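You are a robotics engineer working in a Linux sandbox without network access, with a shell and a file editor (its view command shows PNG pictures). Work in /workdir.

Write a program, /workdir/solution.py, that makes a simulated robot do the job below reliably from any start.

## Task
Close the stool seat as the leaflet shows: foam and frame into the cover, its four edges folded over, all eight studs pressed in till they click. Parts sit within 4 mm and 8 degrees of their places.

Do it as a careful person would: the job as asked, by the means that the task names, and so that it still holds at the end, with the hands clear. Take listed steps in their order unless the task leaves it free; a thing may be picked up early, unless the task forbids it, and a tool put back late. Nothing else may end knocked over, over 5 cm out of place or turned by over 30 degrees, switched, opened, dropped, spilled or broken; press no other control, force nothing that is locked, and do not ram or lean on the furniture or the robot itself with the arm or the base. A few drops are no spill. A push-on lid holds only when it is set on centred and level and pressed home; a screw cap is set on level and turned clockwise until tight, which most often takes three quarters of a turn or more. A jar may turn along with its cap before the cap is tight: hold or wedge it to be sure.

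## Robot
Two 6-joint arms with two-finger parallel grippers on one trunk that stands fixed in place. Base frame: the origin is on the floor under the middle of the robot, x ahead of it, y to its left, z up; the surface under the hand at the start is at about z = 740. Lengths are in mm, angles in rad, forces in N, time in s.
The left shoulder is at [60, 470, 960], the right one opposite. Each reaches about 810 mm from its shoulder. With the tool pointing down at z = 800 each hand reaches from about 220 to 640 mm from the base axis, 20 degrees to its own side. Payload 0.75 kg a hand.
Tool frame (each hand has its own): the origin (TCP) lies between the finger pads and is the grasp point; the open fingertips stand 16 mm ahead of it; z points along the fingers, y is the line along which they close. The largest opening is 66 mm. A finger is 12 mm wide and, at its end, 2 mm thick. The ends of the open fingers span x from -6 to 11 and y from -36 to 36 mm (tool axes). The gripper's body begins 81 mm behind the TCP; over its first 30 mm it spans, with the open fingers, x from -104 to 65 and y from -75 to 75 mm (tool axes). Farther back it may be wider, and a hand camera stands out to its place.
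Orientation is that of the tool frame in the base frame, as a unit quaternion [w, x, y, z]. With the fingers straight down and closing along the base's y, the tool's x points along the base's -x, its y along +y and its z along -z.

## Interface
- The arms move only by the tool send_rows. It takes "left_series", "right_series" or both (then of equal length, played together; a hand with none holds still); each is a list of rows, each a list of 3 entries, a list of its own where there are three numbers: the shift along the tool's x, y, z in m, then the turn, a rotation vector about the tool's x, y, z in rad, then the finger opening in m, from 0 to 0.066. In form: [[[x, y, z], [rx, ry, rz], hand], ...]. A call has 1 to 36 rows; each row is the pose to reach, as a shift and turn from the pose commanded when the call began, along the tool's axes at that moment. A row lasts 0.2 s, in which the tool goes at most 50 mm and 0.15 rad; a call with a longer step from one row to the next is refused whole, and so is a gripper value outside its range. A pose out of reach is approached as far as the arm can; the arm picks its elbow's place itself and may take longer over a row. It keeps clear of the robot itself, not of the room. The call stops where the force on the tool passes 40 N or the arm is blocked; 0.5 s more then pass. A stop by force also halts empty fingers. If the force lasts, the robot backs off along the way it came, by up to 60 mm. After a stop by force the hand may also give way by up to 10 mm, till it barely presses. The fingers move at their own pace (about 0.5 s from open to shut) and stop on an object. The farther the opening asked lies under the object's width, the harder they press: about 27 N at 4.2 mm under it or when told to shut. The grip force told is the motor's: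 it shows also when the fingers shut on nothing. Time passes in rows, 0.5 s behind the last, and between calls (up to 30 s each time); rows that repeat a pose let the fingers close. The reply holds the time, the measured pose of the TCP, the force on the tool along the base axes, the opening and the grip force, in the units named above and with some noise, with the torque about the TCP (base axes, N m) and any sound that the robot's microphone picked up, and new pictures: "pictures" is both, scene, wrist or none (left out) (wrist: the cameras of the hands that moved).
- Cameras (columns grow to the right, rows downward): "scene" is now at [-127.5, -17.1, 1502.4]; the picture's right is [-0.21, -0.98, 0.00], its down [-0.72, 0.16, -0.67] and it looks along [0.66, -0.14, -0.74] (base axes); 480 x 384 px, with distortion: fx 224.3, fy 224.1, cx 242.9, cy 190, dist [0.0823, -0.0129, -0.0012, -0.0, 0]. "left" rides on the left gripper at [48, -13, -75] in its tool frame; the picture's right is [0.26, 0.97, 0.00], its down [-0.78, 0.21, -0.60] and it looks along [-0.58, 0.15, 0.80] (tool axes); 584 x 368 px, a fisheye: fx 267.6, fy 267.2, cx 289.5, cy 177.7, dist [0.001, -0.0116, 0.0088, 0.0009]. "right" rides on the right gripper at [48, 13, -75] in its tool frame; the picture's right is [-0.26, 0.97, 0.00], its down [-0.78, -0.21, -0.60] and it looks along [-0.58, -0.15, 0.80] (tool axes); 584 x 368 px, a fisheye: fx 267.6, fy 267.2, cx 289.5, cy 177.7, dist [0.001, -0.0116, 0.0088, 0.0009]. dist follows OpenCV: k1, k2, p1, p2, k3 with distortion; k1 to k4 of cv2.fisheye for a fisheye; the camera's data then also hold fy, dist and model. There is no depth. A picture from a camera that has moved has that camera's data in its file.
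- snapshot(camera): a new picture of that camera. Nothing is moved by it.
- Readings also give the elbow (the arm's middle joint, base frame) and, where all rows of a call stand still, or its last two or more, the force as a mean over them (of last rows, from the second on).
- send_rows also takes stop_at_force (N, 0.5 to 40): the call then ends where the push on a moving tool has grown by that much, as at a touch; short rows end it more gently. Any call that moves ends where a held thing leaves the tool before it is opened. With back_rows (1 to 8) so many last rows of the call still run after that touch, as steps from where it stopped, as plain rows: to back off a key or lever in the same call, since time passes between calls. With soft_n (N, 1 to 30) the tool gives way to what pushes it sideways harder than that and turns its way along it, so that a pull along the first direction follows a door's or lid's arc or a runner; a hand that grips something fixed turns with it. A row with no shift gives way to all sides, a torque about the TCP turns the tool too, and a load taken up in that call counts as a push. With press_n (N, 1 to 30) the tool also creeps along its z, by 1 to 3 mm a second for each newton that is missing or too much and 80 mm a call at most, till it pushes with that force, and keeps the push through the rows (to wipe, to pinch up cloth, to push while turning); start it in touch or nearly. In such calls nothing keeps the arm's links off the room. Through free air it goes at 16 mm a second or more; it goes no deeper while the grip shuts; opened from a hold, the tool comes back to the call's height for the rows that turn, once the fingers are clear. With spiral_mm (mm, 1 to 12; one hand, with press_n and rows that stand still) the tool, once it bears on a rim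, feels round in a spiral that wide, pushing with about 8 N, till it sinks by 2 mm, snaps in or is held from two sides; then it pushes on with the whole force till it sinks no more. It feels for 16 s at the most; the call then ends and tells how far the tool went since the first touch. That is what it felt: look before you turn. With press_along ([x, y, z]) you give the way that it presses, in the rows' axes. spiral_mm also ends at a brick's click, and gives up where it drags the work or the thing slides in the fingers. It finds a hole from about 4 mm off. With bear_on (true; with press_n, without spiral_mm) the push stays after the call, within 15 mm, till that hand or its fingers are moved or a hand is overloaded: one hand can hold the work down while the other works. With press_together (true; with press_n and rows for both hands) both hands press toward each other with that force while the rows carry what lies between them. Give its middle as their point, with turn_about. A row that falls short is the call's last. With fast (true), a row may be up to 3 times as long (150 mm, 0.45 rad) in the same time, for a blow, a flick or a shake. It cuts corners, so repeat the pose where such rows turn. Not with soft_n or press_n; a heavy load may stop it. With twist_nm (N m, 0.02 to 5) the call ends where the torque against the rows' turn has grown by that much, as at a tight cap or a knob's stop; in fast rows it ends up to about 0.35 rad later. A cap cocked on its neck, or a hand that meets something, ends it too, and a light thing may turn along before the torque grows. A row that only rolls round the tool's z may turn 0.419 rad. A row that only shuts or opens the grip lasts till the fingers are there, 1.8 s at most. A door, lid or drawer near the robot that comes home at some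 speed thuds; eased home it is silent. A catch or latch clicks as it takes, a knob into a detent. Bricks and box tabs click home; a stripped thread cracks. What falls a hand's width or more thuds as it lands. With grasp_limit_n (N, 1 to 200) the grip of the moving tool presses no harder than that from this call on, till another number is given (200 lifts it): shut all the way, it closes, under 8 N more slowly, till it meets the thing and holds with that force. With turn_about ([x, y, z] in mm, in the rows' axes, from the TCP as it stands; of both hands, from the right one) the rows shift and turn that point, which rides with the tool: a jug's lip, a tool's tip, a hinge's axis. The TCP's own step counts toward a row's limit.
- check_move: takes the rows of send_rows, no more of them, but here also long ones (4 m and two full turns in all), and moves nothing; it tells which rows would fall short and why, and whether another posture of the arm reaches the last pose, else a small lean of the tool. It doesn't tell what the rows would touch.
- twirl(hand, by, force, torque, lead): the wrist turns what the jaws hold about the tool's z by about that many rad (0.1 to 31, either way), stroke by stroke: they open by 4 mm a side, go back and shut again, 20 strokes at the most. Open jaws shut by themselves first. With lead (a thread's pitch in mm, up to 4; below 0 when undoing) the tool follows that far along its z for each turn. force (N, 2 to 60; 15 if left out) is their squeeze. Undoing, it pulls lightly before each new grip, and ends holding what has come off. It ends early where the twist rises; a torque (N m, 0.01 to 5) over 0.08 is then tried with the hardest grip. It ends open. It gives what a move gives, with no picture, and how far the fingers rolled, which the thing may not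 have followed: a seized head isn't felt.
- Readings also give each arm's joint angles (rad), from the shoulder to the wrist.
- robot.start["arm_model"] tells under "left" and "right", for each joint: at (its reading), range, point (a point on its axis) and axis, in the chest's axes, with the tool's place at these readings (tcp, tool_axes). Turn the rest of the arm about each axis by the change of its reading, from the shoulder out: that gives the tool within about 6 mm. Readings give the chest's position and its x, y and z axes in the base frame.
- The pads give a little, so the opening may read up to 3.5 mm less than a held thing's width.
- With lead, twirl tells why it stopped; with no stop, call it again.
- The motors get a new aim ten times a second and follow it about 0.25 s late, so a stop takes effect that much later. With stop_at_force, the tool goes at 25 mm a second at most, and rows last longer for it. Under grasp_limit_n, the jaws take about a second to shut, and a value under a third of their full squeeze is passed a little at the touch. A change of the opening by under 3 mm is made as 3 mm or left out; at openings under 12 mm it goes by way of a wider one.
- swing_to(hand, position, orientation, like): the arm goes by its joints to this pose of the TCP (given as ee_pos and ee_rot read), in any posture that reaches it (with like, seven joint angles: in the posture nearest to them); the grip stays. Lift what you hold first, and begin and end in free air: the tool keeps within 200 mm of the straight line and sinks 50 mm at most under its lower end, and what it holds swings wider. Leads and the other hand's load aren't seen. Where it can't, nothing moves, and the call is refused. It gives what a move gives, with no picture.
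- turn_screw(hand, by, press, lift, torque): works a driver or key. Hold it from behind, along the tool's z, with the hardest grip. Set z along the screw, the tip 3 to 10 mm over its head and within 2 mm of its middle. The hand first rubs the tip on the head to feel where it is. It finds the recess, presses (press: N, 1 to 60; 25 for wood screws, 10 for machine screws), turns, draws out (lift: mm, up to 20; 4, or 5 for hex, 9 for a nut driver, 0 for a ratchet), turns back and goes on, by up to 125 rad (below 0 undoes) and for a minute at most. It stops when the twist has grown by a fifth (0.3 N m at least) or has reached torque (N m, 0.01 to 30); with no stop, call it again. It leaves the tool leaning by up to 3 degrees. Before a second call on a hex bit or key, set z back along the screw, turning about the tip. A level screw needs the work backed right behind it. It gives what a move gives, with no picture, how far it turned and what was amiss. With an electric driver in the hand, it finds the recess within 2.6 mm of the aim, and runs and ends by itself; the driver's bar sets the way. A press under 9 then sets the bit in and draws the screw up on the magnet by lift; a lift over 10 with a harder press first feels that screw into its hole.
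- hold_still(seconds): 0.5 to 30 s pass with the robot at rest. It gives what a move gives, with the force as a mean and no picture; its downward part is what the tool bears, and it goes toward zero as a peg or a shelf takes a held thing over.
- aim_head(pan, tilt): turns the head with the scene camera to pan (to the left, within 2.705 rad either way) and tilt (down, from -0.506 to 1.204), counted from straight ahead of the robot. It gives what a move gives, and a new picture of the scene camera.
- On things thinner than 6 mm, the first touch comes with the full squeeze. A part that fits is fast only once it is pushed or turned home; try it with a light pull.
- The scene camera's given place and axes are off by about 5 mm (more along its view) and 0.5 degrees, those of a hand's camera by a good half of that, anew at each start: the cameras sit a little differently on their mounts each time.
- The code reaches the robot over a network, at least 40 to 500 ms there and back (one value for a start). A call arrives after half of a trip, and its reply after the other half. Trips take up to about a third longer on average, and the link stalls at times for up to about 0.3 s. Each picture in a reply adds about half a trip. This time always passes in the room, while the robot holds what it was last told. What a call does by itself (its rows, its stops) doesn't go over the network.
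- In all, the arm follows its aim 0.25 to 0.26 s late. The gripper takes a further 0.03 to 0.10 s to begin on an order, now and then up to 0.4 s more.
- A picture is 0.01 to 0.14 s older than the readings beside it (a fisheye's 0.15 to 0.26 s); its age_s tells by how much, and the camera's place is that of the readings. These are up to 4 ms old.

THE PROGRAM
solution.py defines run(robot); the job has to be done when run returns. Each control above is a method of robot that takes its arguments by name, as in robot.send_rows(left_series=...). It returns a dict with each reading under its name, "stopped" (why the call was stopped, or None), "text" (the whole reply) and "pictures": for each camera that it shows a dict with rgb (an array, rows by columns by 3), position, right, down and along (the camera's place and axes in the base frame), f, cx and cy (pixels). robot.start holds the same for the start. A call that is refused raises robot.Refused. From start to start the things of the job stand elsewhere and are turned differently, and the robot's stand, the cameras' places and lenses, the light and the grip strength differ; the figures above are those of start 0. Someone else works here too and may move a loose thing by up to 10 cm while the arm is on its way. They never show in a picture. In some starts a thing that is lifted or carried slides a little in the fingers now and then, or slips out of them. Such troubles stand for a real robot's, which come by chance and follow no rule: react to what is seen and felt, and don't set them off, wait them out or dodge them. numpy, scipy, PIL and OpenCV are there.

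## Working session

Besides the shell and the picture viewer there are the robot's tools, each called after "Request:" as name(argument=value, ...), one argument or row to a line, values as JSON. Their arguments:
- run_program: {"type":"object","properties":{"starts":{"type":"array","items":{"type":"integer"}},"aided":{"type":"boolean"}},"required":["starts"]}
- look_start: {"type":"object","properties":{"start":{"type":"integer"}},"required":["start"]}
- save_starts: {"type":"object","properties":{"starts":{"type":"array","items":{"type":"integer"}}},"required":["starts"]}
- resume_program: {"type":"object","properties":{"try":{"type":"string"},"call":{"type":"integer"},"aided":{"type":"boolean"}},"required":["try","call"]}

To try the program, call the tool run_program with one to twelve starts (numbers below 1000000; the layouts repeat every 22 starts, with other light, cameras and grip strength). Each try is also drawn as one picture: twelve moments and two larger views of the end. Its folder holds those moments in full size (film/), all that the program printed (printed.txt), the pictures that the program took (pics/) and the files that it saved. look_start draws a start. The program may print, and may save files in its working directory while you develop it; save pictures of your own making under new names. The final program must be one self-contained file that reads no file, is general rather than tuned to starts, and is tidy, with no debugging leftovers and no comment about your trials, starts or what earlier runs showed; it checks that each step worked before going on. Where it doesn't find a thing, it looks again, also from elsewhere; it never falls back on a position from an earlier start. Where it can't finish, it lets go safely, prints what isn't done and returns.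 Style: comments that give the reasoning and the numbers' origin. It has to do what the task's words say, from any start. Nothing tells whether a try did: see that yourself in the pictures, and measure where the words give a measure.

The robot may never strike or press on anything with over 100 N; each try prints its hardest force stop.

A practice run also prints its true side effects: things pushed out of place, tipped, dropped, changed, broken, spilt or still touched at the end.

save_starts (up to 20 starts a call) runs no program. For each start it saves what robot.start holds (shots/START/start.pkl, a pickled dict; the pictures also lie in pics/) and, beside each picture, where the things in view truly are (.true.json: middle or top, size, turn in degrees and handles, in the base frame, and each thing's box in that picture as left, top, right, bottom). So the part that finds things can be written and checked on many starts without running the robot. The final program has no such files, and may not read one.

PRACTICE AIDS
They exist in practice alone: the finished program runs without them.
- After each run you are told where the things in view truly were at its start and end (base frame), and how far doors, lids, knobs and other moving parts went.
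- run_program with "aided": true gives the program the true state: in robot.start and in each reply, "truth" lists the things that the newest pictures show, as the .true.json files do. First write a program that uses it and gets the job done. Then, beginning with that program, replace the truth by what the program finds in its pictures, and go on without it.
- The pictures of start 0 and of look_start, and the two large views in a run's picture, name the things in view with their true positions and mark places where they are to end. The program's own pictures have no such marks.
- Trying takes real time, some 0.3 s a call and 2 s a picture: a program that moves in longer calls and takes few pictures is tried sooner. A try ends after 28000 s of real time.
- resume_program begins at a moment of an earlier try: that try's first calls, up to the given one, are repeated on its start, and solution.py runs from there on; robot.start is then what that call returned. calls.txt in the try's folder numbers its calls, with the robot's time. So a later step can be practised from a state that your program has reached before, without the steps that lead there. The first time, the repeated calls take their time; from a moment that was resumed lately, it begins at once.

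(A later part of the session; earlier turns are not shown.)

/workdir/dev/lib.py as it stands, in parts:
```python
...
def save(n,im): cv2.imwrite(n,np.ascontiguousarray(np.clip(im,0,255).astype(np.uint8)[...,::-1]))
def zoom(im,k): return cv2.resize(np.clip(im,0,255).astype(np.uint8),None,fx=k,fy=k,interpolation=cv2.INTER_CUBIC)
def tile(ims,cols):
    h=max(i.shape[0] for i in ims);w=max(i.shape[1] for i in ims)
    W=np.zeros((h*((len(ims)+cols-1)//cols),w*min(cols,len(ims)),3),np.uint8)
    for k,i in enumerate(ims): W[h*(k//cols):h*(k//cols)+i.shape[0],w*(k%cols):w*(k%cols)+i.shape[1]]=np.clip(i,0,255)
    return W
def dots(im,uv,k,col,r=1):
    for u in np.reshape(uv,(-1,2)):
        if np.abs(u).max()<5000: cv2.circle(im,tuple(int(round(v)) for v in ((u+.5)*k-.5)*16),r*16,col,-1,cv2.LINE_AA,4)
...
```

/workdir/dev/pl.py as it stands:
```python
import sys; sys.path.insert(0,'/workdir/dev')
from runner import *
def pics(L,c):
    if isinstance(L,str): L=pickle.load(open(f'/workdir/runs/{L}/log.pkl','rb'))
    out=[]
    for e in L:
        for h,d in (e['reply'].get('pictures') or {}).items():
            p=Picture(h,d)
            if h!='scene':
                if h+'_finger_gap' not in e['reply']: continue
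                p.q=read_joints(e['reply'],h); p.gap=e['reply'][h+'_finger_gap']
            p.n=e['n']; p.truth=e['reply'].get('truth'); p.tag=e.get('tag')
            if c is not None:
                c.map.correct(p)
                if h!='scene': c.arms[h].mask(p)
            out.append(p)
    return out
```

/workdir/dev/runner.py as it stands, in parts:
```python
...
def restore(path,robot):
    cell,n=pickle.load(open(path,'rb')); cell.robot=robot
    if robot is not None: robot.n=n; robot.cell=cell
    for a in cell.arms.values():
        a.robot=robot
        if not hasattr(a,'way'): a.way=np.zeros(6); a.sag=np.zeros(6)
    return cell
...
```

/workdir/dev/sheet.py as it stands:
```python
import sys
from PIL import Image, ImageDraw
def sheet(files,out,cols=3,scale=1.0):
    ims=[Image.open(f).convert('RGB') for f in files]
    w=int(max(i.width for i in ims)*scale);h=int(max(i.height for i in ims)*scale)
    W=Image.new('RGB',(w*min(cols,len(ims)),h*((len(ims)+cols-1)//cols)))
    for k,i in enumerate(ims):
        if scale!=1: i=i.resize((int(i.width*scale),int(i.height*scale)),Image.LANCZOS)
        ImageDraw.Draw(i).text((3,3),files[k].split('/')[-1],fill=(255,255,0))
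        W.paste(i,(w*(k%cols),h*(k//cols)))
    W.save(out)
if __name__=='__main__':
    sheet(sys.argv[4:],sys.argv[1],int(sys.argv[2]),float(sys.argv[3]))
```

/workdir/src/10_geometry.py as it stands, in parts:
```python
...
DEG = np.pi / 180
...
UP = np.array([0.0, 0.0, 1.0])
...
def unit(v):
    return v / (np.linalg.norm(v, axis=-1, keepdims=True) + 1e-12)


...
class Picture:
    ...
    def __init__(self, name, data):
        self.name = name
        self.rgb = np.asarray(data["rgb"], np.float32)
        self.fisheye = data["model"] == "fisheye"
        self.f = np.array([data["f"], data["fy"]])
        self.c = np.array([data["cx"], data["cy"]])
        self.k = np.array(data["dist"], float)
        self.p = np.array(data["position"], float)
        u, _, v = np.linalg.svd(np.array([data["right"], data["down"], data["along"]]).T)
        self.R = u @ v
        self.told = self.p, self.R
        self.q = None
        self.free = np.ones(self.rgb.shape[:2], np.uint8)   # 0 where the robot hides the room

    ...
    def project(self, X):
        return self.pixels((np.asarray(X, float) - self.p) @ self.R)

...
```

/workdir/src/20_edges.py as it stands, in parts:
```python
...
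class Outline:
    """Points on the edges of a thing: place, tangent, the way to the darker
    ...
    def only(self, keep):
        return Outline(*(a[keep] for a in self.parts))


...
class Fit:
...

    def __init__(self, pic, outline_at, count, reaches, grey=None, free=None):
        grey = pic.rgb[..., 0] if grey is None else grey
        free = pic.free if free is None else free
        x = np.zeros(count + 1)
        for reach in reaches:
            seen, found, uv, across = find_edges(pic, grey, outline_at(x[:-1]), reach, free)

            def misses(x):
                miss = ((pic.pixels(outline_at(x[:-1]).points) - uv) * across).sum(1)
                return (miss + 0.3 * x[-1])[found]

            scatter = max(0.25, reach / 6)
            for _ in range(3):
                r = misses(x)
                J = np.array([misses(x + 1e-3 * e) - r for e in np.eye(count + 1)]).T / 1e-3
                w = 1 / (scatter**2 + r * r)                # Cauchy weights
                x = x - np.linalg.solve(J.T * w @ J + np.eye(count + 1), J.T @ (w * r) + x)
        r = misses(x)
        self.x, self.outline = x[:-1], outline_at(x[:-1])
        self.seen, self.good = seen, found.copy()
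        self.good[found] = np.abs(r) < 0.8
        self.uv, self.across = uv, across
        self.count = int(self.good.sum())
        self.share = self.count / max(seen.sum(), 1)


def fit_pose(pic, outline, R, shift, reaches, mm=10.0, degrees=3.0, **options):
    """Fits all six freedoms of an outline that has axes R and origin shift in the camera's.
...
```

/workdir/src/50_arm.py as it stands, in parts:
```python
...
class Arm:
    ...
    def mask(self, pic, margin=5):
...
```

```bash
cd /workdir; cat dev/summ.py; python dev/summ.py | cut -c1-330; ls runs/018_start3/pics | grep png | tr '\n' ' '
```

```text
import json,glob,pickle,sys
for s in range(20):
    seen={}
    for c in ['scene','left','right']:
        d=json.load(open(f'shots/{s}/pics/000_{c}.true.json'))
        for t in d['things']:
            seen[(t['name'],tuple(t['centre']))]=t
    d=pickle.load(open(f'shots/{s}/start.pkl','rb'))
    print('==',s,d['left_ee_pos'],d['right_ee_pos'],d['chest position'],d['head pan, tilt'],d['pictures']['scene']['position'])
    for (n,c),t in sorted(seen.items()):
        if 'edge' in n: continue
        print('   ',n,c,t.get('size'),t.get('yaw'),t.get('tilt'))
== 0 [370.7, 653.3, 939.9] [425.9, -249.2, 998.1] [-0.0, -0.1, 959.9] [-0.211, 0.834] [-127.5  -17.1 1502.4]
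    cored foam cushion (388.0, 230.0, 760.0) [270.0, 240.0, 40.0] 6.0 0
    long cleat (403.0, 772.0, 746.0) [236.0, 24.0, 12.0] -90.0 0
    notched rail (468.0, 685.0, 764.0) [117.0, 16.0, 48.0] -90.0 0
    seat stud (533.0, 244.0, 754.0) [20.0, 20.0, 28.0] 105.0 180
    seat stud (622.0, -252.0, 754.0) [20.0, 20.0, 28.0] 161.0 0
    seat stud (635.0, 194.0, 754.0) [20.0, 20.0, 28.0] 98.0 0
    seat stud (641.0, 48.0, 754.0) [20.0, 20.0, 28.0] -8.0 0
    seat stud (643.0, -310.0, 754.0) [20.0, 20.0, 28.0] 178.0 0
    seat stud (688.0, -388.0, 754.0) [20.0, 20.0, 28.0] 44.0 0
    seat stud (711.0, 295.0, 754.0) [20.0, 20.0, 28.0] 6.0 0
    seat stud (735.0, -474.0, 754.0) [20.0, 20.0, 28.0] -68.0 0
    sewn seat cover (382.0, -153.0, 764.0) [284.0, 254.0, 49.0] -88.0 0
    webbed stool frame (395.0, -487.0, 750.0) [272.0, 242.0, 20.0] -13.0 0
== 1 [346.9, 72.5, 1002.4] [357.6, -216.3, 1038.9] [0.0, 0.1, 960.1] [-0.122, 0.745] [-121.9  -10.4 1510. ]
    cored foam cushion (391.0, 292.0, 760.0) [270.0, 240.0, 40.0] -1.0 0
    seat stud (564.0, 260.0, 754.0) [20.0, 20.0, 28.0] -17.0 0
    seat stud (580.0, -196.0, 754.0) [20.0, 20.0, 28.0] -95.0 0
    seat stud (640.0, 139.0, 754.0) [20.0, 20.0, 28.0] 67.0 0
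    seat stud (698.0, -532.0, 754.0) [20.0, 20.0, 28.0] -106.0 0
    seat stud (713.0, -410.0, 754.0) [20.0, 20.0, 28.0] 43.0 0
    sewn seat cover (418.0, -10.0, 764.0) [284.0, 254.0, 49.0] -86.0 0
    stud block (596.0, -360.0, 752.0) [180.0, 40.0, 24.0] -90.0 0
    stud block (596.0, 300.0, 752.0) [180.0, 40.0, 24.0] -90.0 0
    webbed stool frame (410.0, -327.0, 750.0) [272.0, 242.0, 20.0] -2.0 0
== 2 [350.1, 55.6, 1002.0] [316.0, -160.5, 1063.3] [0.2, 0.2, 959.9] [0.003, 0.92] [-1.3050e+02  3.0000e-01  1.4957e+03]
    cored foam cushion (342.0, 335.0, 760.0) [270.0, 240.0, 40.0] 4.0 0
    seat stud (485.0, -509.0, 754.0) [20.0, 20.0, 28.0] -170.0 0
    seat stud (533.0, 174.0, 754.0) [20.0, 20.0, 28.0] 135.0 0
    seat stud (585.0, 94.0, 754.0) [20.0, 20.0, 28.0] 151.0 0
    seat stud (597.0, -220.0, 754.0) [20.0, 20.0, 28.0] 54.0 0
    seat stud (609.0, -174.0, 754.0) [20.0, 20.0, 28.0] 101.0 0
    seat stud (641.0, 206.0, 754.0) [20.0, 20.0, 28.0] 112.0 0
    seat stud (739.0, -346.0, 754.0) [20.0, 20.0, 28.0] -21.0 0
    sewn seat cover (402.0, -26.0, 764.0) [284.0, 254.0, 49.0] -97.0 0
    stud block (546.0, -360.0, 752.0) [180.0, 40.0, 24.0] -90.0 0
    stud block (546.0, 300.0, 752.0) [180.0, 40.0, 24.0] -90.0 0
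    webbed stool frame (351.0, -339.0, 750.0) [272.0, 242.0, 20.0] -8.0 0
== 3 [373.5, 654.4, 1038.6] [357.7, -216.0, 1050.9] [0.2, 0.0, 959.9] [-0.171, 1.009] [-137.1  -12.1 1489.1]
    cored foam cushion (360.0, 262.0, 760.0) [270.0, 240.0, 40.0] -4.0 0
    long cleat (353.0, 872.0, 746.0) [236.0, 24.0, 12.0] -90.0 0
    notched rail (418.0, 785.0, 764.0) [117.0, 16.0, 48.0] -90.0 0
    seat stud (554.0, 158.0, 754.0) [20.0, 20.0, 28.0] -42.0 0
    seat stud (606.0, -290.0, 754.0) [20.0, 20.0, 28.0] -31.0 0
    seat stud (613.0, 215.0, 754.0) [20.0, 20.0, 28.0] -160.0 0
    seat stud (614.0, 292.0, 754.0) [20.0, 20.0, 28.0] -133.0 0
    seat stud (621.0, -356.0, 754.0) [20.0, 20.0, 28.0] -108.0 0
    seat stud (689.0, 220.0, 754.0) [20.0, 20.0, 28.0] -39.0 0
    seat stud (692.0, -342.0, 754.0) [20.0, 20.0, 28.0] 0.0 0
    sewn seat cover (394.0, -57.0, 764.0) [284.0, 254.0, 49.0] -101.0 0
    stud block (546.0, -360.0, 752.0) [180.0, 40.0, 24.0] -90.0 0
    webbed stool frame (344.0, -415.0, 750.0) [272.0, 242.0, 20.0] -2.0 0
== 4 [361.3, 670.2, 971.8] [363.1, -207.2, 1043.1] [-0.1, -0.1, 960.0] [-0.117, 0.972] [-134.1   -8.4 1491.8]
    cored foam cushion (357.0, 266.0, 760.0) [270.0, 240.0, 40.0] -6.0 0
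    long cleat (353.0, 872.0, 746.0) [236.0, 24.0, 12.0] -90.0 0
    notched rail (418.0, 785.0, 764.0) [117.0, 16.0, 48.0] -90.0 0
    seat stud (472.0, -290.0, 754.0) [20.0, 20.0, 28.0] -70.0 0
    seat stud (580.0, -234.0, 754.0) [20.0, 20.0, 28.0] 90.0 0
    seat stud (616.0, -396.0, 754.0) [20.0, 20.0, 28.0] 83.0 0
    seat stud (672.0, 202.0, 754.0) [20.0, 20.0, 28.0] -21.0 0
    seat stud (710.0, 252.0, 754.0) [20.0, 20.0, 28.0] 4.0 0
    seat stud (745.0, 297.0, 754.0) [20.0, 20.0, 28.0] -15.0 0
    sewn seat cover (393.0, -56.0, 764.0) [284.0, 254.0, 49.0] -82.0 0
    stud block (546.0, -360.0, 752.0) [180.0, 40.0, 24.0] -90.0 0
    webbed stool frame (344.0, -467.0, 750.0) [272.0, 242.0, 20.0] 174.0 0
== 5 [346.4, 74.3, 976.4] [401.1, -291.8, 995.4] [-0.1, -0.1, 960.1] [-0.175, 0.937] [-132.6  -13.  1494.4]
    cored foam cushion (358.0, 252.0, 760.0) [270.0, 240.0, 40.0] 1.0 0
    seat stud (419.0, 413.0, 754.0) [20.0, 20.0, 28.0] -101.0 0
    seat stud (505.0, 193.0, 754.0) [20.0, 20.0, 28.0] 175.0 180
    seat stud (546.0, 142.0, 754.0) [20.0, 20.0, 28.0] -169.0 0
    seat stud (603.0, -203.0, 754.0) [20.0, 20.0, 28.0] -97.0 0
    seat stud (612.0, -363.0, 754.0) [20.0, 20.0, 28.0] 164.0 0
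    seat stud (616.0, 126.0, 754.0) [20.0, 20.0, 28.0] 36.0 0
    seat stud (691.0, -310.0, 754.0) [20.0, 20.0, 28.0] -27.0 0
    sewn seat cover (395.0, -44.0, 764.0) [284.0, 254.0, 49.0] -87.0 0
    stud block (546.0, -360.0, 752.0) [180.0, 40.0, 24.0] -90.0 0
    stud block (564.0, 286.0, 752.0) [180.0, 40.0, 24.0] -85.0 0
    webbed stool frame (350.0, -344.0, 750.0) [272.0, 242.0, 20.0] -5.0 0
== 6 [353.6, 12.8, 979.9] [441.0, -373.1, 1042.0] [-0.0, -0.0, 960.0] [-0.119, 0.946] [-132.5   -8.8 1493.7]
    cored foam cushion (352.0, 225.0, 760.0) [270.0, 240.0, 40.0] 5.0 0
    seat stud (555.0, 129.0, 754.0) [20.0, 20.0, 28.0] 94.0 0
    seat stud (571.0, -146.0, 754.0) [20.0, 20.0, 28.0] 77.0 0
    seat stud (580.0, -302.0, 754.0) [20.0, 20.0, 28.0] 74.0 0
    seat stud (604.0, -395.0, 754.0) [20.0, 20.0, 28.0] -162.0 180
    seat stud (605.0, 276.0, 754.0) [20.0, 20.0, 28.0] -161.0 0
    seat stud (625.0, -399.0, 754.0) [20.0, 20.0, 28.0] 81.0 0
    seat stud (728.0, 268.0, 754.0) [20.0, 20.0, 28.0] 87.0 0
    sewn seat cover (378.0, -67.0, 764.0) [284.0, 254.0, 49.0] -91.0 0
    stud block (545.0, -429.0, 752.0) [180.0, 40.0, 24.0] -78.0 0
    stud block (546.0, 250.0, 752.0) [180.0, 40.0, 24.0] -90.0 0
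    webbed stool frame (326.0, -389.0, 750.0) [272.0, 242.0, 20.0] -3.0 0
== 7 [345.5, 76.0, 982.9] [387.9, -224.7, 994.3] [-0.1, 0.0, 959.9] [0.026, 1.086] [-141.2    1.7 1483.9]
    cored foam cushion (339.0, 360.0, 760.0) [270.0, 240.0, 40.0] 172.0 0
    seat stud (424.0, -225.0, 754.0) [20.0, 20.0, 28.0] -23.0 0
    seat stud (594.0, -175.0, 754.0) [20.0, 20.0, 28.0] 155.0 0
    seat stud (598.0, 219.0, 754.0) [20.0, 20.0, 28.0] -80.0 0
    seat stud (614.0, 283.0, 754.0) [20.0, 20.0, 28.0] -157.0 0
    seat stud (617.0, -333.0, 754.0) [20.0, 20.0, 28.0] 146.0 180
    seat stud (643.0, -380.0, 754.0) [20.0, 20.0, 28.0] -162.0 0
    sewn seat cover (376.0, 13.0, 764.0) [284.0, 254.0, 49.0] -95.0 0
    stud block (546.0, 300.0, 752.0) [180.0, 40.0, 24.0] -90.0 0
    stud block (556.0, -370.0, 752.0) [180.0, 40.0, 24.0] -87.0 0
    webbed stool frame (332.0, -383.0, 750.0) [272.0, 242.0, 20.0] 2.0 0
== 8 [368.4, 664.1, 1049.2] [365.2, -202.8, 1019.3] [0.2, -0.1, 959.9] [-0.14, 0.92] [-131.1  -10.7 1495.7]
    cored foam cushion (387.0, 305.0, 760.0) [270.0, 240.0, 40.0] 7.0 0
    long cleat (403.0, 872.0, 746.0) [236.0, 24.0, 12.0] -90.0 0
    notched rail (468.0, 785.0, 764.0) [117.0, 16.0, 48.0] -90.0 0
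    seat stud (533.0, -395.0, 750.0) [20.0, 20.0, 28.0] 88.0 90
    seat stud (639.0, -414.0, 754.0) [20.0, 20.0, 28.0] -101.0 0
    seat stud (643.0, -177.0, 754.0) [20.0, 20.0, 28.0] -118.0 0
    seat stud (721.0, 304.0, 754.0) [20.0, 20.0, 28.0] -158.0 0
    seat stud (750.0, -403.0, 754.0) [20.0, 20.0, 28.0] 82.0 0
    sewn seat cover (461.0, -52.0, 764.0) [284.0, 254.0, 49.0] -89.0 0
    stud block (577.0, -386.0, 752.0) [180.0, 40.0, 24.0] -97.0 0
    webbed stool frame (377.0, -413.0, 750.0) [272.0, 242.0, 20.0] -2.0 0
== 9 [399.4, 122.1, 956.7] [368.7, -198.1, 983.8] [-0.0, -0.1, 960.1] [-0.014, 1.047] [-1.3860e+02 -1.0000e+00  1.4864e+03]
    cored foam cushion (376.0, 300.0, 760.0) [270.0, 240.0, 40.0] 1.0 0
    seat stud (572.0, 327.0, 762.0) [20.0, 20.0, 28.0] 86.0 3
    seat stud (584.0, -280.0, 754.0) [20.0, 20.0, 28.0] 27.0 0
    seat stud (601.0, 9.0, 754.0) [20.0, 20.0, 28.0] -119.0 0
    seat stud (637.0, -47.0, 754.0) [20.0, 20.0, 28.0] -14.0 0
    seat stud (654.0, 384.0, 754.0) [20.0, 20.0, 28.0] 97.0 0
    seat stud (658.0, -346.0, 754.0) [20.0, 20.0, 28.0] -41.0 0
    seat stud (725.0, 311.0, 754.0) [20.0, 20.0, 28.0] -6.0 0
    sewn seat cover (395.0, -94.0, 764.0) [284.0, 254.0, 49.0] -93.0 0
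    stud block (596.0, -410.0, 752.0) [180.0, 40.0, 24.0] -90.0 0
    stud block (596.0, 250.0, 752.0) [180.0, 40.0, 24.0] -90.0 0
    webbed stool frame (410.0, -427.0, 750.0) [272.0, 242.0, 20.0] 1.0 0
== 10 [382.5, 169.7, 980.7] [363.8, -206.2, 1011.6] [0.1, -0.0, 959.9] [-0.066, 0.796] [-123.9   -5.4 1505.6]
    cored foam cushion (338.0, 346.0, 760.0) [270.0, 240.0, 40.0] -5.0 0
    leaflet (747.0, 10.0, 873.0) [420.0, 193.0, 265.0] -91.0 0
    seat stud (493.0, 167.0, 754.0) [20.0, 20.0, 28.0] 109.0 0
    seat stud (579.0, -133.0, 754.0) [20.0, 20.0, 28.0] 109.0 0
    seat stud (611.0, -210.0, 754.0) [20.0, 20.0, 28.0] 163.0 0
    seat stud (637.0, 295.0, 754.0) [20.0, 20.0, 28.0] 166.0 0
    seat stud (651.0, 337.0, 754.0) [20.0, 20.0, 28.0] -11.0 0
    seat stud (658.0, -322.0, 754.0) [20.0, 20.0, 28.0] -25.0 0
    sewn seat cover (376.0, -21.0, 764.0) [284.0, 254.0, 49.0] -87.0 0
    stud block (546.0, -360.0, 752.0) [180.0, 40.0, 24.0] -90.0 0
    stud block (546.0, 300.0, 752.0) [180.0, 40.0, 24.0] -90.0 0
    webbed stool frame (338.0, -387.0, 750.0) [272.0, 242.0, 20.0] -4.0 0
== 11 [374.4, 647.8, 965.6] [386.1, -344.8, 988.7] [0.1, -0.1, 959.9] [0.014, 1.016] [-1.3650e+02  9.0000e-01  1.4886e+03]
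    cored foam cushion (403.0, 260.0, 760.0) [270.0, 240.0, 40.0] 8.0 0
    leaflet (691.0, -75.0, 873.0) [420.0, 193.0, 265.0] -92.0 0
    long cleat (403.0, 822.0, 746.0) [236.0, 24.0, 12.0] -90.0 0
    notched rail (468.0, 735.0, 764.0) [117.0, 16.0, 48.0] -90.0 0
    seat stud (637.0, -559.0, 754.0) [20.0, 20.0, 28.0] -135.0 0
    seat stud (675.0, -368.0, 754.0) [20.0, 20.0, 28.0] 46.0 0
    seat stud (695.0, -549.0, 754.0) [20.0, 20.0, 28.0] -50.0 0
    seat stud (738.0, 324.0, 754.0) [20.0, 20.0, 28.0] -102.0 0
    seat stud (749.0, -329.0, 754.0) [20.0, 20.0, 28.0] -42.0 0
    sewn seat cover (378.0, -65.0, 764.0) [284.0, 254.0, 49.0] -92.0 0
    stud block (596.0, -410.0, 752.0) [180.0, 40.0, 24.0] -90.0 0
    webbed stool frame (403.0, -382.0, 750.0) [272.0, 242.0, 20.0] -2.0 0
== 12 [372.0, 656.9, 1037.6] [344.6, -237.2, 1028.9] [0.0, 0.1, 959.9] [-0.014, 0.979] [-1.3410e+02 -1.0000e+00  1.4914e+03]
    cored foam cushion (379.0, 298.0, 760.0) [270.0, 240.0, 40.0] 100.0 0
    long cleat (403.0, 822.0, 746.0) [236.0, 24.0, 12.0] -90.0 0
    notched rail (468.0, 735.0, 764.0) [117.0, 16.0, 48.0] -90.0 0
    seat stud (615.0, 387.0, 754.0) [20.0, 20.0, 28.0] 119.0 0
    seat stud (646.0, -411.0, 754.0) [20.0, 20.0, 28.0] -98.0 0
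    seat stud (659.0, -471.0, 754.0) [20.0, 20.0, 28.0] 36.0 0
    seat stud (713.0, -420.0, 754.0) [20.0, 20.0, 28.0] 82.0 0
    seat stud (774.0, -322.0, 754.0) [20.0, 20.0, 28.0] 87.0 0
    sewn seat cover (420.0, -38.0, 764.0) [284.0, 254.0, 49.0] 101.0 0
    stud block (596.0, -410.0, 752.0) [180.0, 40.0, 24.0] -90.0 0
    webbed stool frame (385.0, -383.0, 750.0) [272.0, 242.0, 20.0] 6.0 0
== 13 [327.0, 137.1, 997.1] [367.5, -199.3, 1020.0] [0.0, 0.1, 960.1] [-0.101, 1.025] [-137.3   -7.1 1488.1]
    cored foam cushion (350.0, 349.0, 760.0) [270.0, 240.0, 40.0] 5.0 0
    seat stud (444.0, -503.0, 754.0) [20.0, 20.0, 28.0] -151.0 0
    seat stud (555.0, -214.0, 754.0) [20.0, 20.0, 28.0] -75.0 0
    seat stud (557.0, 160.0, 754.0) [20.0, 20.0, 28.0] 128.0 0
    seat stud (629.0, -308.0, 754.0) [20.0, 20.0, 28.0] 122.0 0
    seat stud (670.0, -375.0, 754.0) [20.0, 20.0, 28.0] -61.0 0
    seat stud (676.0, 377.0, 754.0) [20.0, 20.0, 28.0] -17.0 0
    seat stud (682.0, 250.0, 754.0) [20.0, 20.0, 28.0] -131.0 0
    sewn seat cover (364.0, 16.0, 764.0) [284.0, 254.0, 49.0] -90.0 0
    stud block (546.0, -360.0, 752.0) [180.0, 40.0, 24.0] -90.0 0
    stud block (546.0, 300.0, 752.0) [180.0, 40.0, 24.0] -90.0 0
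    webbed stool frame (365.0, -323.0, 750.0) [272.0, 242.0, 20.0] -2.0 0
== 14 [346.6, 72.1, 1013.2] [381.0, -252.8, 984.2] [0.0, 0.0, 960.0] [-0.093, 0.932] [-131.5   -7.  1494.8]
    cored foam cushion (362.0, 359.0, 760.0) [270.0, 240.0, 40.0] -7.0 0
    seat stud (505.0, -201.0, 754.0) [20.0, 20.0, 28.0] -27.0 0
    seat stud (588.0, 136.0, 754.0) [20.0, 20.0, 28.0] -154.0 0
    seat stud (610.0, 261.0, 754.0) [20.0, 20.0, 28.0] 48.0 0
    seat stud (699.0, -370.0, 754.0) [20.0, 20.0, 28.0] -91.0 0
    sewn seat cover (389.0, -16.0, 764.0) [284.0, 254.0, 49.0] -84.0 0
    stud block (546.0, -360.0, 752.0) [180.0, 40.0, 24.0] -90.0 0
    stud block (546.0, 300.0, 752.0) [180.0, 40.0, 24.0] -90.0 0
    webbed stool frame (335.0, -348.0, 750.0) [272.0, 242.0, 20.0] -3.0 0
== 15 [283.5, 61.4, 1073.0] [377.8, -268.5, 1014.8] [0.1, -0.1, 960.2] [0.03, 1.021] [-136.8    2.2 1488.3]
    cored foam cushion (357.0, 315.0, 760.0) [270.0, 240.0, 40.0] 89.0 0
    leaflet (748.0, -98.0, 873.0) [420.0, 193.0, 265.0] -85.0 0
    seat stud (519.0, 317.0, 762.0) [20.0, 20.0, 28.0] 18.0 1
    seat stud (592.0, -22.0, 754.0) [20.0, 20.0, 28.0] 3.0 0
    seat stud (593.0, 389.0, 754.0) [20.0, 20.0, 28.0] 105.0 0
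    seat stud (599.0, -124.0, 754.0) [20.0, 20.0, 28.0] 7.0 0
    seat stud (671.0, 228.0, 754.0) [20.0, 20.0, 28.0] 83.0 0
    seat stud (699.0, -440.0, 754.0) [20.0, 20.0, 28.0] 5.0 0
    seat stud (726.0, 245.0, 754.0) [20.0, 20.0, 28.0] -38.0 0
    sewn seat cover (376.0, -30.0, 764.0) [284.0, 254.0, 49.0] -94.0 0
    stud block (546.0, -360.0, 752.0) [180.0, 40.0, 24.0] -90.0 0
    webbed stool frame (341.0, -367.0, 750.0) [272.0, 242.0, 20.0] 6.0 0
== 16 [374.4, 647.2, 944.9] [357.2, -218.1, 1072.8] [0.1, 0.1, 960.0] [-0.065, 0.84] [-126.1   -5.1 1502. ]
    cored foam cushion (393.0, 264.0, 760.0) [270.0, 240.0, 40.0] -10.0 0
    long cleat (403.0, 822.0, 746.0) [236.0, 24.0, 12.0] -90.0 0
    notched rail (468.0, 735.0, 764.0) [117.0, 16.0, 48.0] -90.0 0
    seat stud (648.0, -202.0, 754.0) [20.0, 20.0, 28.0] -116.0 0
    seat stud (736.0, -414.0, 754.0) [20.0, 20.0, 28.0] 89.0 0
    seat stud (786.0, -364.0, 754.0) [20.0, 20.0, 28.0] -153.0 0
    sewn seat cover (376.0, -111.0, 764.0) [284.0, 254.0, 49.0] -96.0 0
    stud block (596.0, -410.0, 752.0) [180.0, 40.0, 24.0] -90.0 0
    webbed stool frame (384.0, -453.0, 750.0) [272.0, 242.0, 20.0] 3.0 0
== 17 [376.6, 649.2, 1036.5] [330.0, -256.9, 1086.3] [0.1, -0.1, 959.9] [-0.115, 0.874] [-128.3   -9.1 1499.2]
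    cored foam cushion (376.0, 311.0, 760.0) [270.0, 240.0, 40.0] -1.0 0
    long cleat (403.0, 822.0, 746.0) [236.0, 24.0, 12.0] -90.0 0
    notched rail (468.0, 735.0, 764.0) [117.0, 16.0, 48.0] -90.0 0
    seat stud (532.0, 281.0, 754.0) [20.0, 20.0, 28.0] 28.0 180
    seat stud (579.0, -253.0, 754.0) [20.0, 20.0, 28.0] -41.0 0
    seat stud (594.0, -541.0, 754.0) [20.0, 20.0, 28.0] 13.0 0
    seat stud (596.0, -39.0, 754.0) [20.0, 20.0, 28.0] 89.0 0
    seat stud (681.0, -281.0, 754.0) [20.0, 20.0, 28.0] 63.0 0
    seat stud (749.0, -305.0, 754.0) [20.0, 20.0, 28.0] 87.0 0
    sewn seat cover (393.0, -86.0, 764.0) [284.0, 254.0, 49.0] -93.0 0
    stud block (596.0, -410.0, 752.0) [180.0, 40.0, 24.0] -90.0 0
    webbed stool frame (399.0, -381.0, 750.0) [272.0, 242.0, 20.0] -4.0 0
== 18 [348.4, 66.1, 1020.3] [355.8, -220.2, 1048.4] [-0.1, -0.0, 960.0] [-0.038, 0.904] [-129.6   -3.  1496.9]
    cored foam cushion (361.0, 351.0, 760.0) [270.0, 240.0, 40.0] 2.0 0
    seat stud (421.0, 183.0, 754.0) [20.0, 20.0, 28.0] 140.0 0
    seat stud (495.0, 190.0, 754.0) [20.0, 20.0, 28.0] 13.0 0
    seat stud (519.0, -237.0, 754.0) [20.0, 20.0, 28.0] 46.0 0
    seat stud (612.0, 186.0, 754.0) [20.0, 20.0, 28.0] -65.0 0
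    seat stud (645.0, -454.0, 754.0) [20.0, 20.0, 28.0] 35.0 0
    seat stud (652.0, -375.0, 754.0) [20.0, 20.0, 28.0] -142.0 0
    seat stud (673.0, 202.0, 754.0) [20.0, 20.0, 28.0] 88.0 0
    seat stud (709.0, -472.0, 754.0) [20.0, 20.0, 28.0] 165.0 0
    sewn seat cover (371.0, -11.0, 764.0) [284.0, 254.0, 49.0] -95.0 0
    stud block (546.0, -360.0, 752.0) [180.0, 40.0, 24.0] -90.0 0
    webbed stool frame (331.0, -330.0, 750.0) [272.0, 242.0, 20.0] -5.0 0
== 19 [281.7, 69.2, 1063.0] [359.8, -213.4, 1007.0] [-0.1, 0.1, 960.1] [-0.002, 0.801] [-1.2400e+02 -1.0000e-01  1.5053e+03]
    cored foam cushion (386.0, 315.0, 760.0) [270.0, 240.0, 40.0] 6.0 0
    seat stud (572.0, -187.0, 754.0) [20.0, 20.0, 28.0] -25.0 0
    seat stud (594.0, -143.0, 754.0) [20.0, 20.0, 28.0] -81.0 0
    seat stud (594.0, 190.0, 754.0) [20.0, 20.0, 28.0] -132.0 0
    seat stud (595.0, 210.0, 754.0) [20.0, 20.0, 28.0] -169.0 180
    seat stud (695.0, -337.0, 754.0) [20.0, 20.0, 28.0] 34.0 0
    seat stud (719.0, 290.0, 754.0) [20.0, 20.0, 28.0] 99.0 0
    seat stud (778.0, -376.0, 754.0) [20.0, 20.0, 28.0] -76.0 0
    sewn seat cover (394.0, -64.0, 764.0) [284.0, 254.0, 49.0] -92.0 0
    stud block (596.0, -360.0, 752.0) [180.0, 40.0, 24.0] -90.0 0
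    webbed stool frame (381.0, -400.0, 750.0) [272.0, 242.0, 20.0] -1.0 0
198_scene.png 203_right.png 205_right.png 209_right.png 212_right.png 214_right.png 216_right.png 219_right.png 221_right.png 222_right.png 224_right.png 225_right.png 226_right.png 
```

```bash
cd /workdir; ls runs/009_start0/pics | grep scene.png; python - <<'E'
import sys; sys.path.insert(0,'dev')
from lib import *
ims=[]
for r in ('009_start0','009_start3'):
    f=sorted(glob.glob(f'runs/{r}/pics/*scene.png'))[-1]; ims.append(zoom(cv2.imread(f)[60:270,90:400,::-1],3))
for s in (9,15): ims.append(zoom(cv2.imread(f'shots/{s}/pics/000_scene.png')[30:240,70:380,::-1],3))
save('view/a.png',tile(ims,2))
E
python dev/sheet.py view/b.png 3 1 runs/018_start3/pics/2{03,05,09,12,14,16,19,22,25}_right.png
```

```text
000_scene.png
001_scene.png
007_scene.png
```

View /workdir/view/a.png

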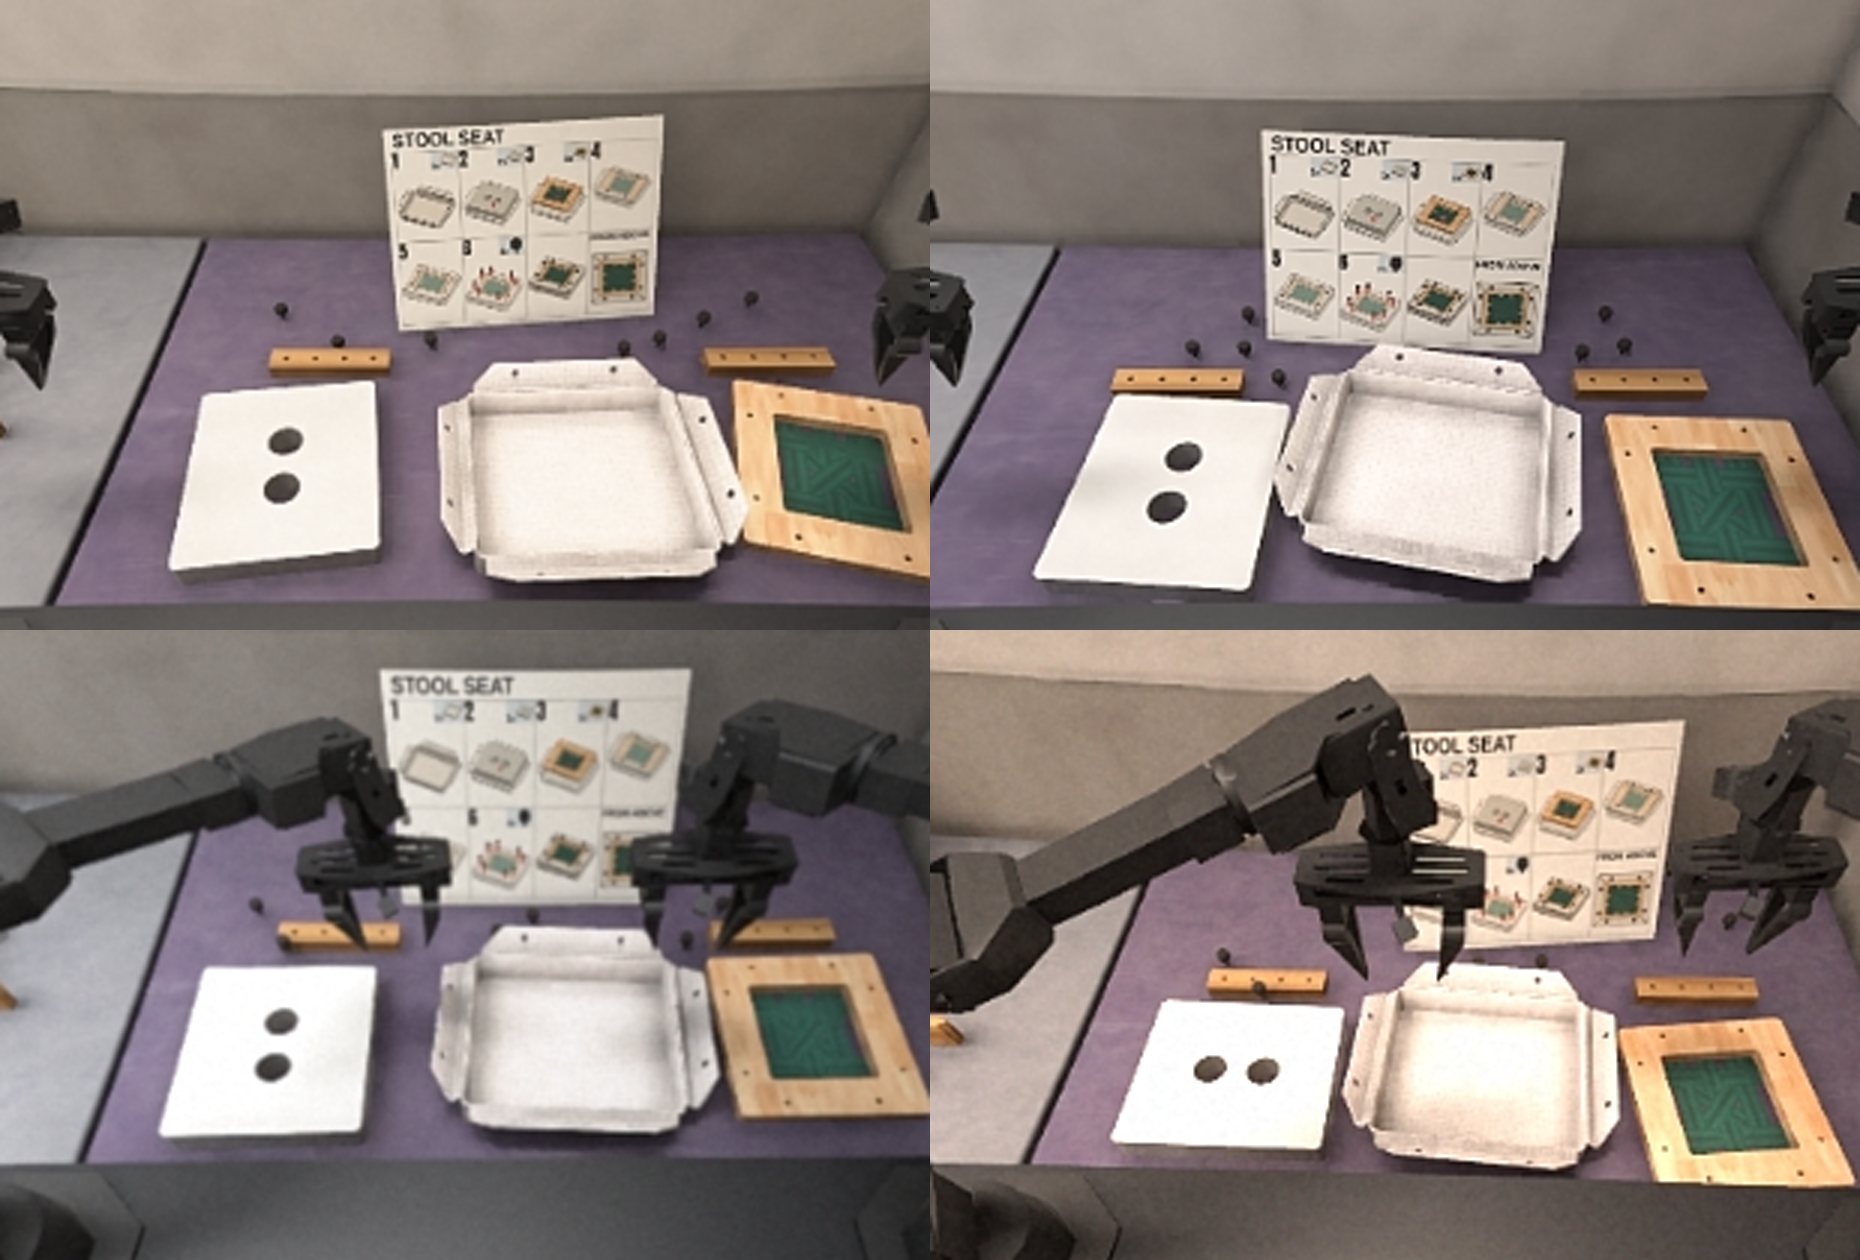

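View /workdir/view/b.png

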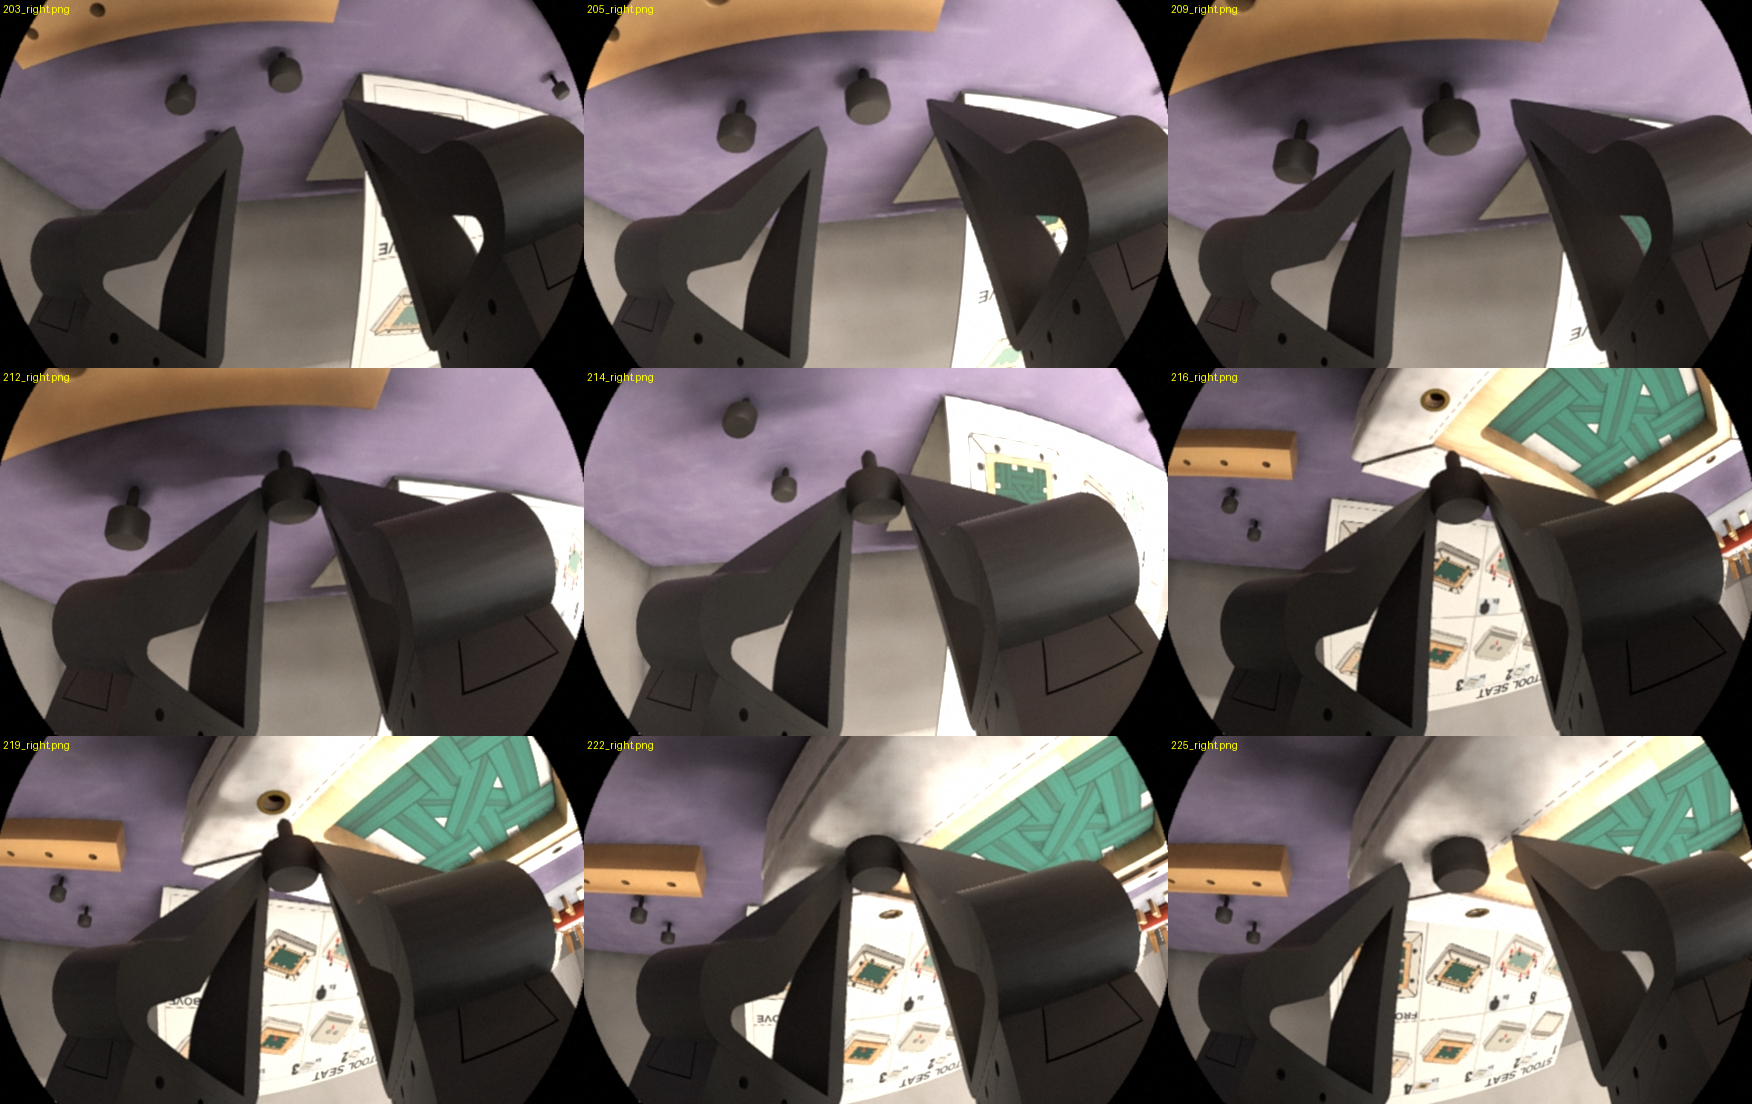

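```bash
cd /workdir; cat > src/27_studs.py <<'E'
# ---------------------------------------------------------------- seeing studs
# A stud's origin is the middle of its head, and its pin points along its -z.

def turned_shape(profile):
    a = np.arange(36) * 10 * DEG
    return np.array([(r * np.cos(t), r * np.sin(t), z) for r, z in profile for t in a])


STUD_HEAD = turned_shape([(8.5, 7), (10, 5.5), (10, -7)])
STUD_PIN = turned_shape([(2.6, -7), (2.6, -18.5), (1.3, -21)])
PIN_TIP = np.array([0.0, 0.0, -21.0])


def axes_about(z):
    """Some axes whose z is given."""
    x = unit(np.cross(z, [0.0, 1.0, 0.0] if abs(z[1]) < 0.8 else UP))
    return np.array([x, np.cross(z, x), z]).T


def silhouette(pic, R, shift, shapes=(STUD_HEAD, STUD_PIN)):
    """The outline of a stud that has axes R and origin shift in the camera's axes."""
    pixels = [pic.pixels(shape @ R.T + shift).astype(np.float32) for shape in shapes]
    rings = [cv2.convexHull(uv, returnPoints=False)[:, 0] for uv in pixels]
    parts = []
    for k, (shape, uv, ring) in enumerate(zip(shapes, pixels, rings)):
        closed = np.r_[ring, ring[0]]
        along = np.r_[0, np.cumsum(np.linalg.norm(np.diff(uv[closed], axis=0), axis=1))]
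        s = np.linspace(0, along[-1], (40, 24)[k], endpoint=False)
        points, ahead, behind = (np.array([np.interp(s + d, along, c, period=along[-1])
                                           for c in shape[closed].T]).T for d in (0, 0.7, -0.7))
        part = Outline(points, unit(ahead - behind), unit(shape.mean(0) - points), -unit(shift) @ R)
        if len(shapes) > 1:         # where head and pin overlap there is no edge
            other = pixels[1 - k][rings[1 - k]]
            part = part.only(np.array([cv2.pointPolygonTest(other, (float(u), float(v)), True) < -1.5
                                       for u, v in pic.pixels(points @ R.T + shift)]))
        parts.append(part)
    return sum(parts[1:], parts[0])


def fit_stud(pic, place, axes, mm, degrees, reaches=(6, 4, 2), shapes=(STUD_HEAD, STUD_PIN), free=None):
    """Fits a stud near a pose in the base frame; mm and degrees go by the given axes."""
    R, shift = pic.R.T @ axes, pic.R.T @ (place - pic.p)
    fit = None
    for reach in (reaches, (2, 2)):     # the silhouette changes with the view, so twice
        outline = silhouette(pic, *((fit.R, fit.shift) if fit else (R, shift)), shapes)
        fit = fit_pose(pic, outline, R, shift, reach, mm, degrees, grey=pic.bright, free=free,
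                       start=fit.x if fit else None)
    fit.axes, fit.place = pic.R @ fit.R, pic.p + pic.R @ fit.shift
    return fit
E
python - <<'E'
s=open('src/20_edges.py').read()
s=s.replace("def __init__(self, pic, outline_at, count, reaches, grey=None, free=None):","def __init__(self, pic, outline_at, count, reaches, grey=None, free=None, start=None):")
s=s.replace("        x = np.zeros(count + 1)\n","        x = np.zeros(count + 1) if start is None else np.r_[start, 0]\n")
s=s.replace("        self.x, self.outline = x[:-1], outline_at(x[:-1])","        self.x, self.glare, self.outline = x[:-1], 0.3 * x[-1], outline_at(x[:-1])")
open('src/20_edges.py','w').write(s)
s=open('src/10_geometry.py').read()
s=s.replace('''        self.fisheye = data''','''        self.bright = self.rgb.max(2)
        self.fisheye = data''')
open('src/10_geometry.py','w').write(s)
E
cat > dev/t24.py <<'E'
from pl import *
c=restore('/workdir/runs/026_start3/ck_loose.pkl',None)
ims=[]
for run in ('018_start3','026_start3'):
  for p in pics(run,c):
    if p.name=='scene': continue
    for t in p.truth or []:
        if t['name']!='seat stud': continue
        X=np.array(t['centre'])+[0,0,7]; d=np.linalg.norm(X-p.p); uv=p.project(X)
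        if d>150 or not(45<uv[1]<320 and 60<uv[0]<520) or (X[2]>805 and X[2]<816): continue
        c.arms[p.name].mask(p,2)
        f=fit_stud(p,X,np.eye(3),4,[5,5,.01],(14,10,6,4,2))
        print(run[:3],p.n,p.name,'gap',p.gap,'d %.0f'%d,'err',f.place-X,'along %.1f'%((f.place-X)@unit(X-p.p)),'axis',f.axes[:2,2]/DEG,t['tilt'],f.count,f.seen.sum(),'%.2f'%f.glare)
        u=p.pixels(f.shift).round().astype(int); k=4; im=zoom(np.pad(p.rgb*1.5,((60,60),(60,60),(0,0)))[u[1]:u[1]+110,u[0]+15:u[0]+105],k); o=u+[-45,-60]
        P=p.pixels(f.outline.points)-o; dots(im,P[f.good],k,(0,255,0)); dots(im,P[f.seen&~f.good],k,(255,0,0)); ims.append(im)
save('/workdir/view/a.png',tile(ims[:20],5))
E
cd dev; python t24.py
```

```text
018 167 right gap 39.8 d 138 err [ 8.07 -3.44 -4.78] along 9.9 axis [ 7.23 -3.32] 0 43 48 -0.38
018 167 right gap 39.8 d 118 err [ 7.58 -0.59 -4.59] along 8.6 axis [6.14 0.41] 0 39 45 -0.20
018 171 right gap 39.8 d 118 err [ 6.06 -3.04 -2.72] along 7.3 axis [ 7.73 -4.5 ] 0 43 48 -0.44
018 171 right gap 39.8 d 93 err [ 6.92 -0.77 -3.45] along 7.5 axis [7.55 0.61] 0 40 48 -0.42
018 173 right gap 18.4 d 118 err [ 6.11 -2.97 -2.82] along 7.3 axis [ 7.42 -4.48] 0 42 51 -0.41
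018 173 right gap 18.4 d 92 err [ 6.59  0.03 -3.32] along 7.2 axis [7.33 1.55] 0 30 31 -0.42
018 175 right gap 18.4 d 91 err [ 8.31 -0.47 -4.46] along 9.2 axis [6.81 1.68] 1 27 31 -0.49
018 177 right gap 18.4 d 93 err [ 6.88  1.81 -2.22] along 6.9 axis [6.33 3.49] 0 29 31 -0.48
018 180 right gap 18.4 d 93 err [ 7.13  1.84 -3.04] along 7.6 axis [6.43 3.26] 0 30 32 -0.38
018 182 right gap 18.4 d 93 err [ 7.45  1.35 -2.59] along 7.3 axis [5.64 3.88] 0 23 31 -0.17
026 205 right gap 39.6 d 118 err [ 6.82 -0.92 -5.73] along 8.8 axis [5.46 0.06] 0 39 44 -0.11
026 214 right gap 18.7 d 96 err [ 3.94  5.57 -1.96] along 6.0 axis [4.6  4.49] 2 26 32 -0.18
026 229 left gap 39.8 d 126 err [ 8.94 -3.03 -0.77] along 7.5 axis [ 5.59 -1.76] 0 43 46 -0.30
026 242 left gap 18.5 d 102 err [ 6.93 -4.23 -0.29] along 7.0 axis [ 5.44 -4.1 ] 1 28 31 -0.56
026 252 left gap 39.6 d 126 err [ 9.17 -2.97 -0.49] along 7.1 axis [ 5.26 -0.69] 0 39 44 -0.19
026 252 left gap 39.6 d 134 err [ 8.72  1.29 -1.36] along 6.9 axis [5.36 3.53] 0 40 46 -0.25
026 263 left gap 18.5 d 101 err [ 8.11 -4.3  -1.3 ] along 8.1 axis [ 6.59 -2.94] 1 25 31 -0.51
026 271 left gap 35.5 d 124 err [ 5.03  0.86 -7.03] along 7.8 axis [11.88 -7.36] 47 22 43 0.23
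026 276 left gap 39.6 d 126 err [ 9.59 -2.47 -0.47] along 7.2 axis [ 5.81 -0.3 ] 0 36 43 -0.18
026 286 left gap 18.4 d 102 err [ 7.39 -4.18 -2.21] along 7.5 axis [ 4.95 -3.97] 1 27 31 -0.54
026 301 left gap 40.5 d 124 err [10.01 -3.91  0.74] along 8.1 axis [ 6.95 -1.11] 0 43 47 -0.46
026 314 left gap 18.9 d 105 err [ 4.98 -3.13  0.09] along 3.5 axis [ 8.64 -7.63] 7 26 33 -0.44
```

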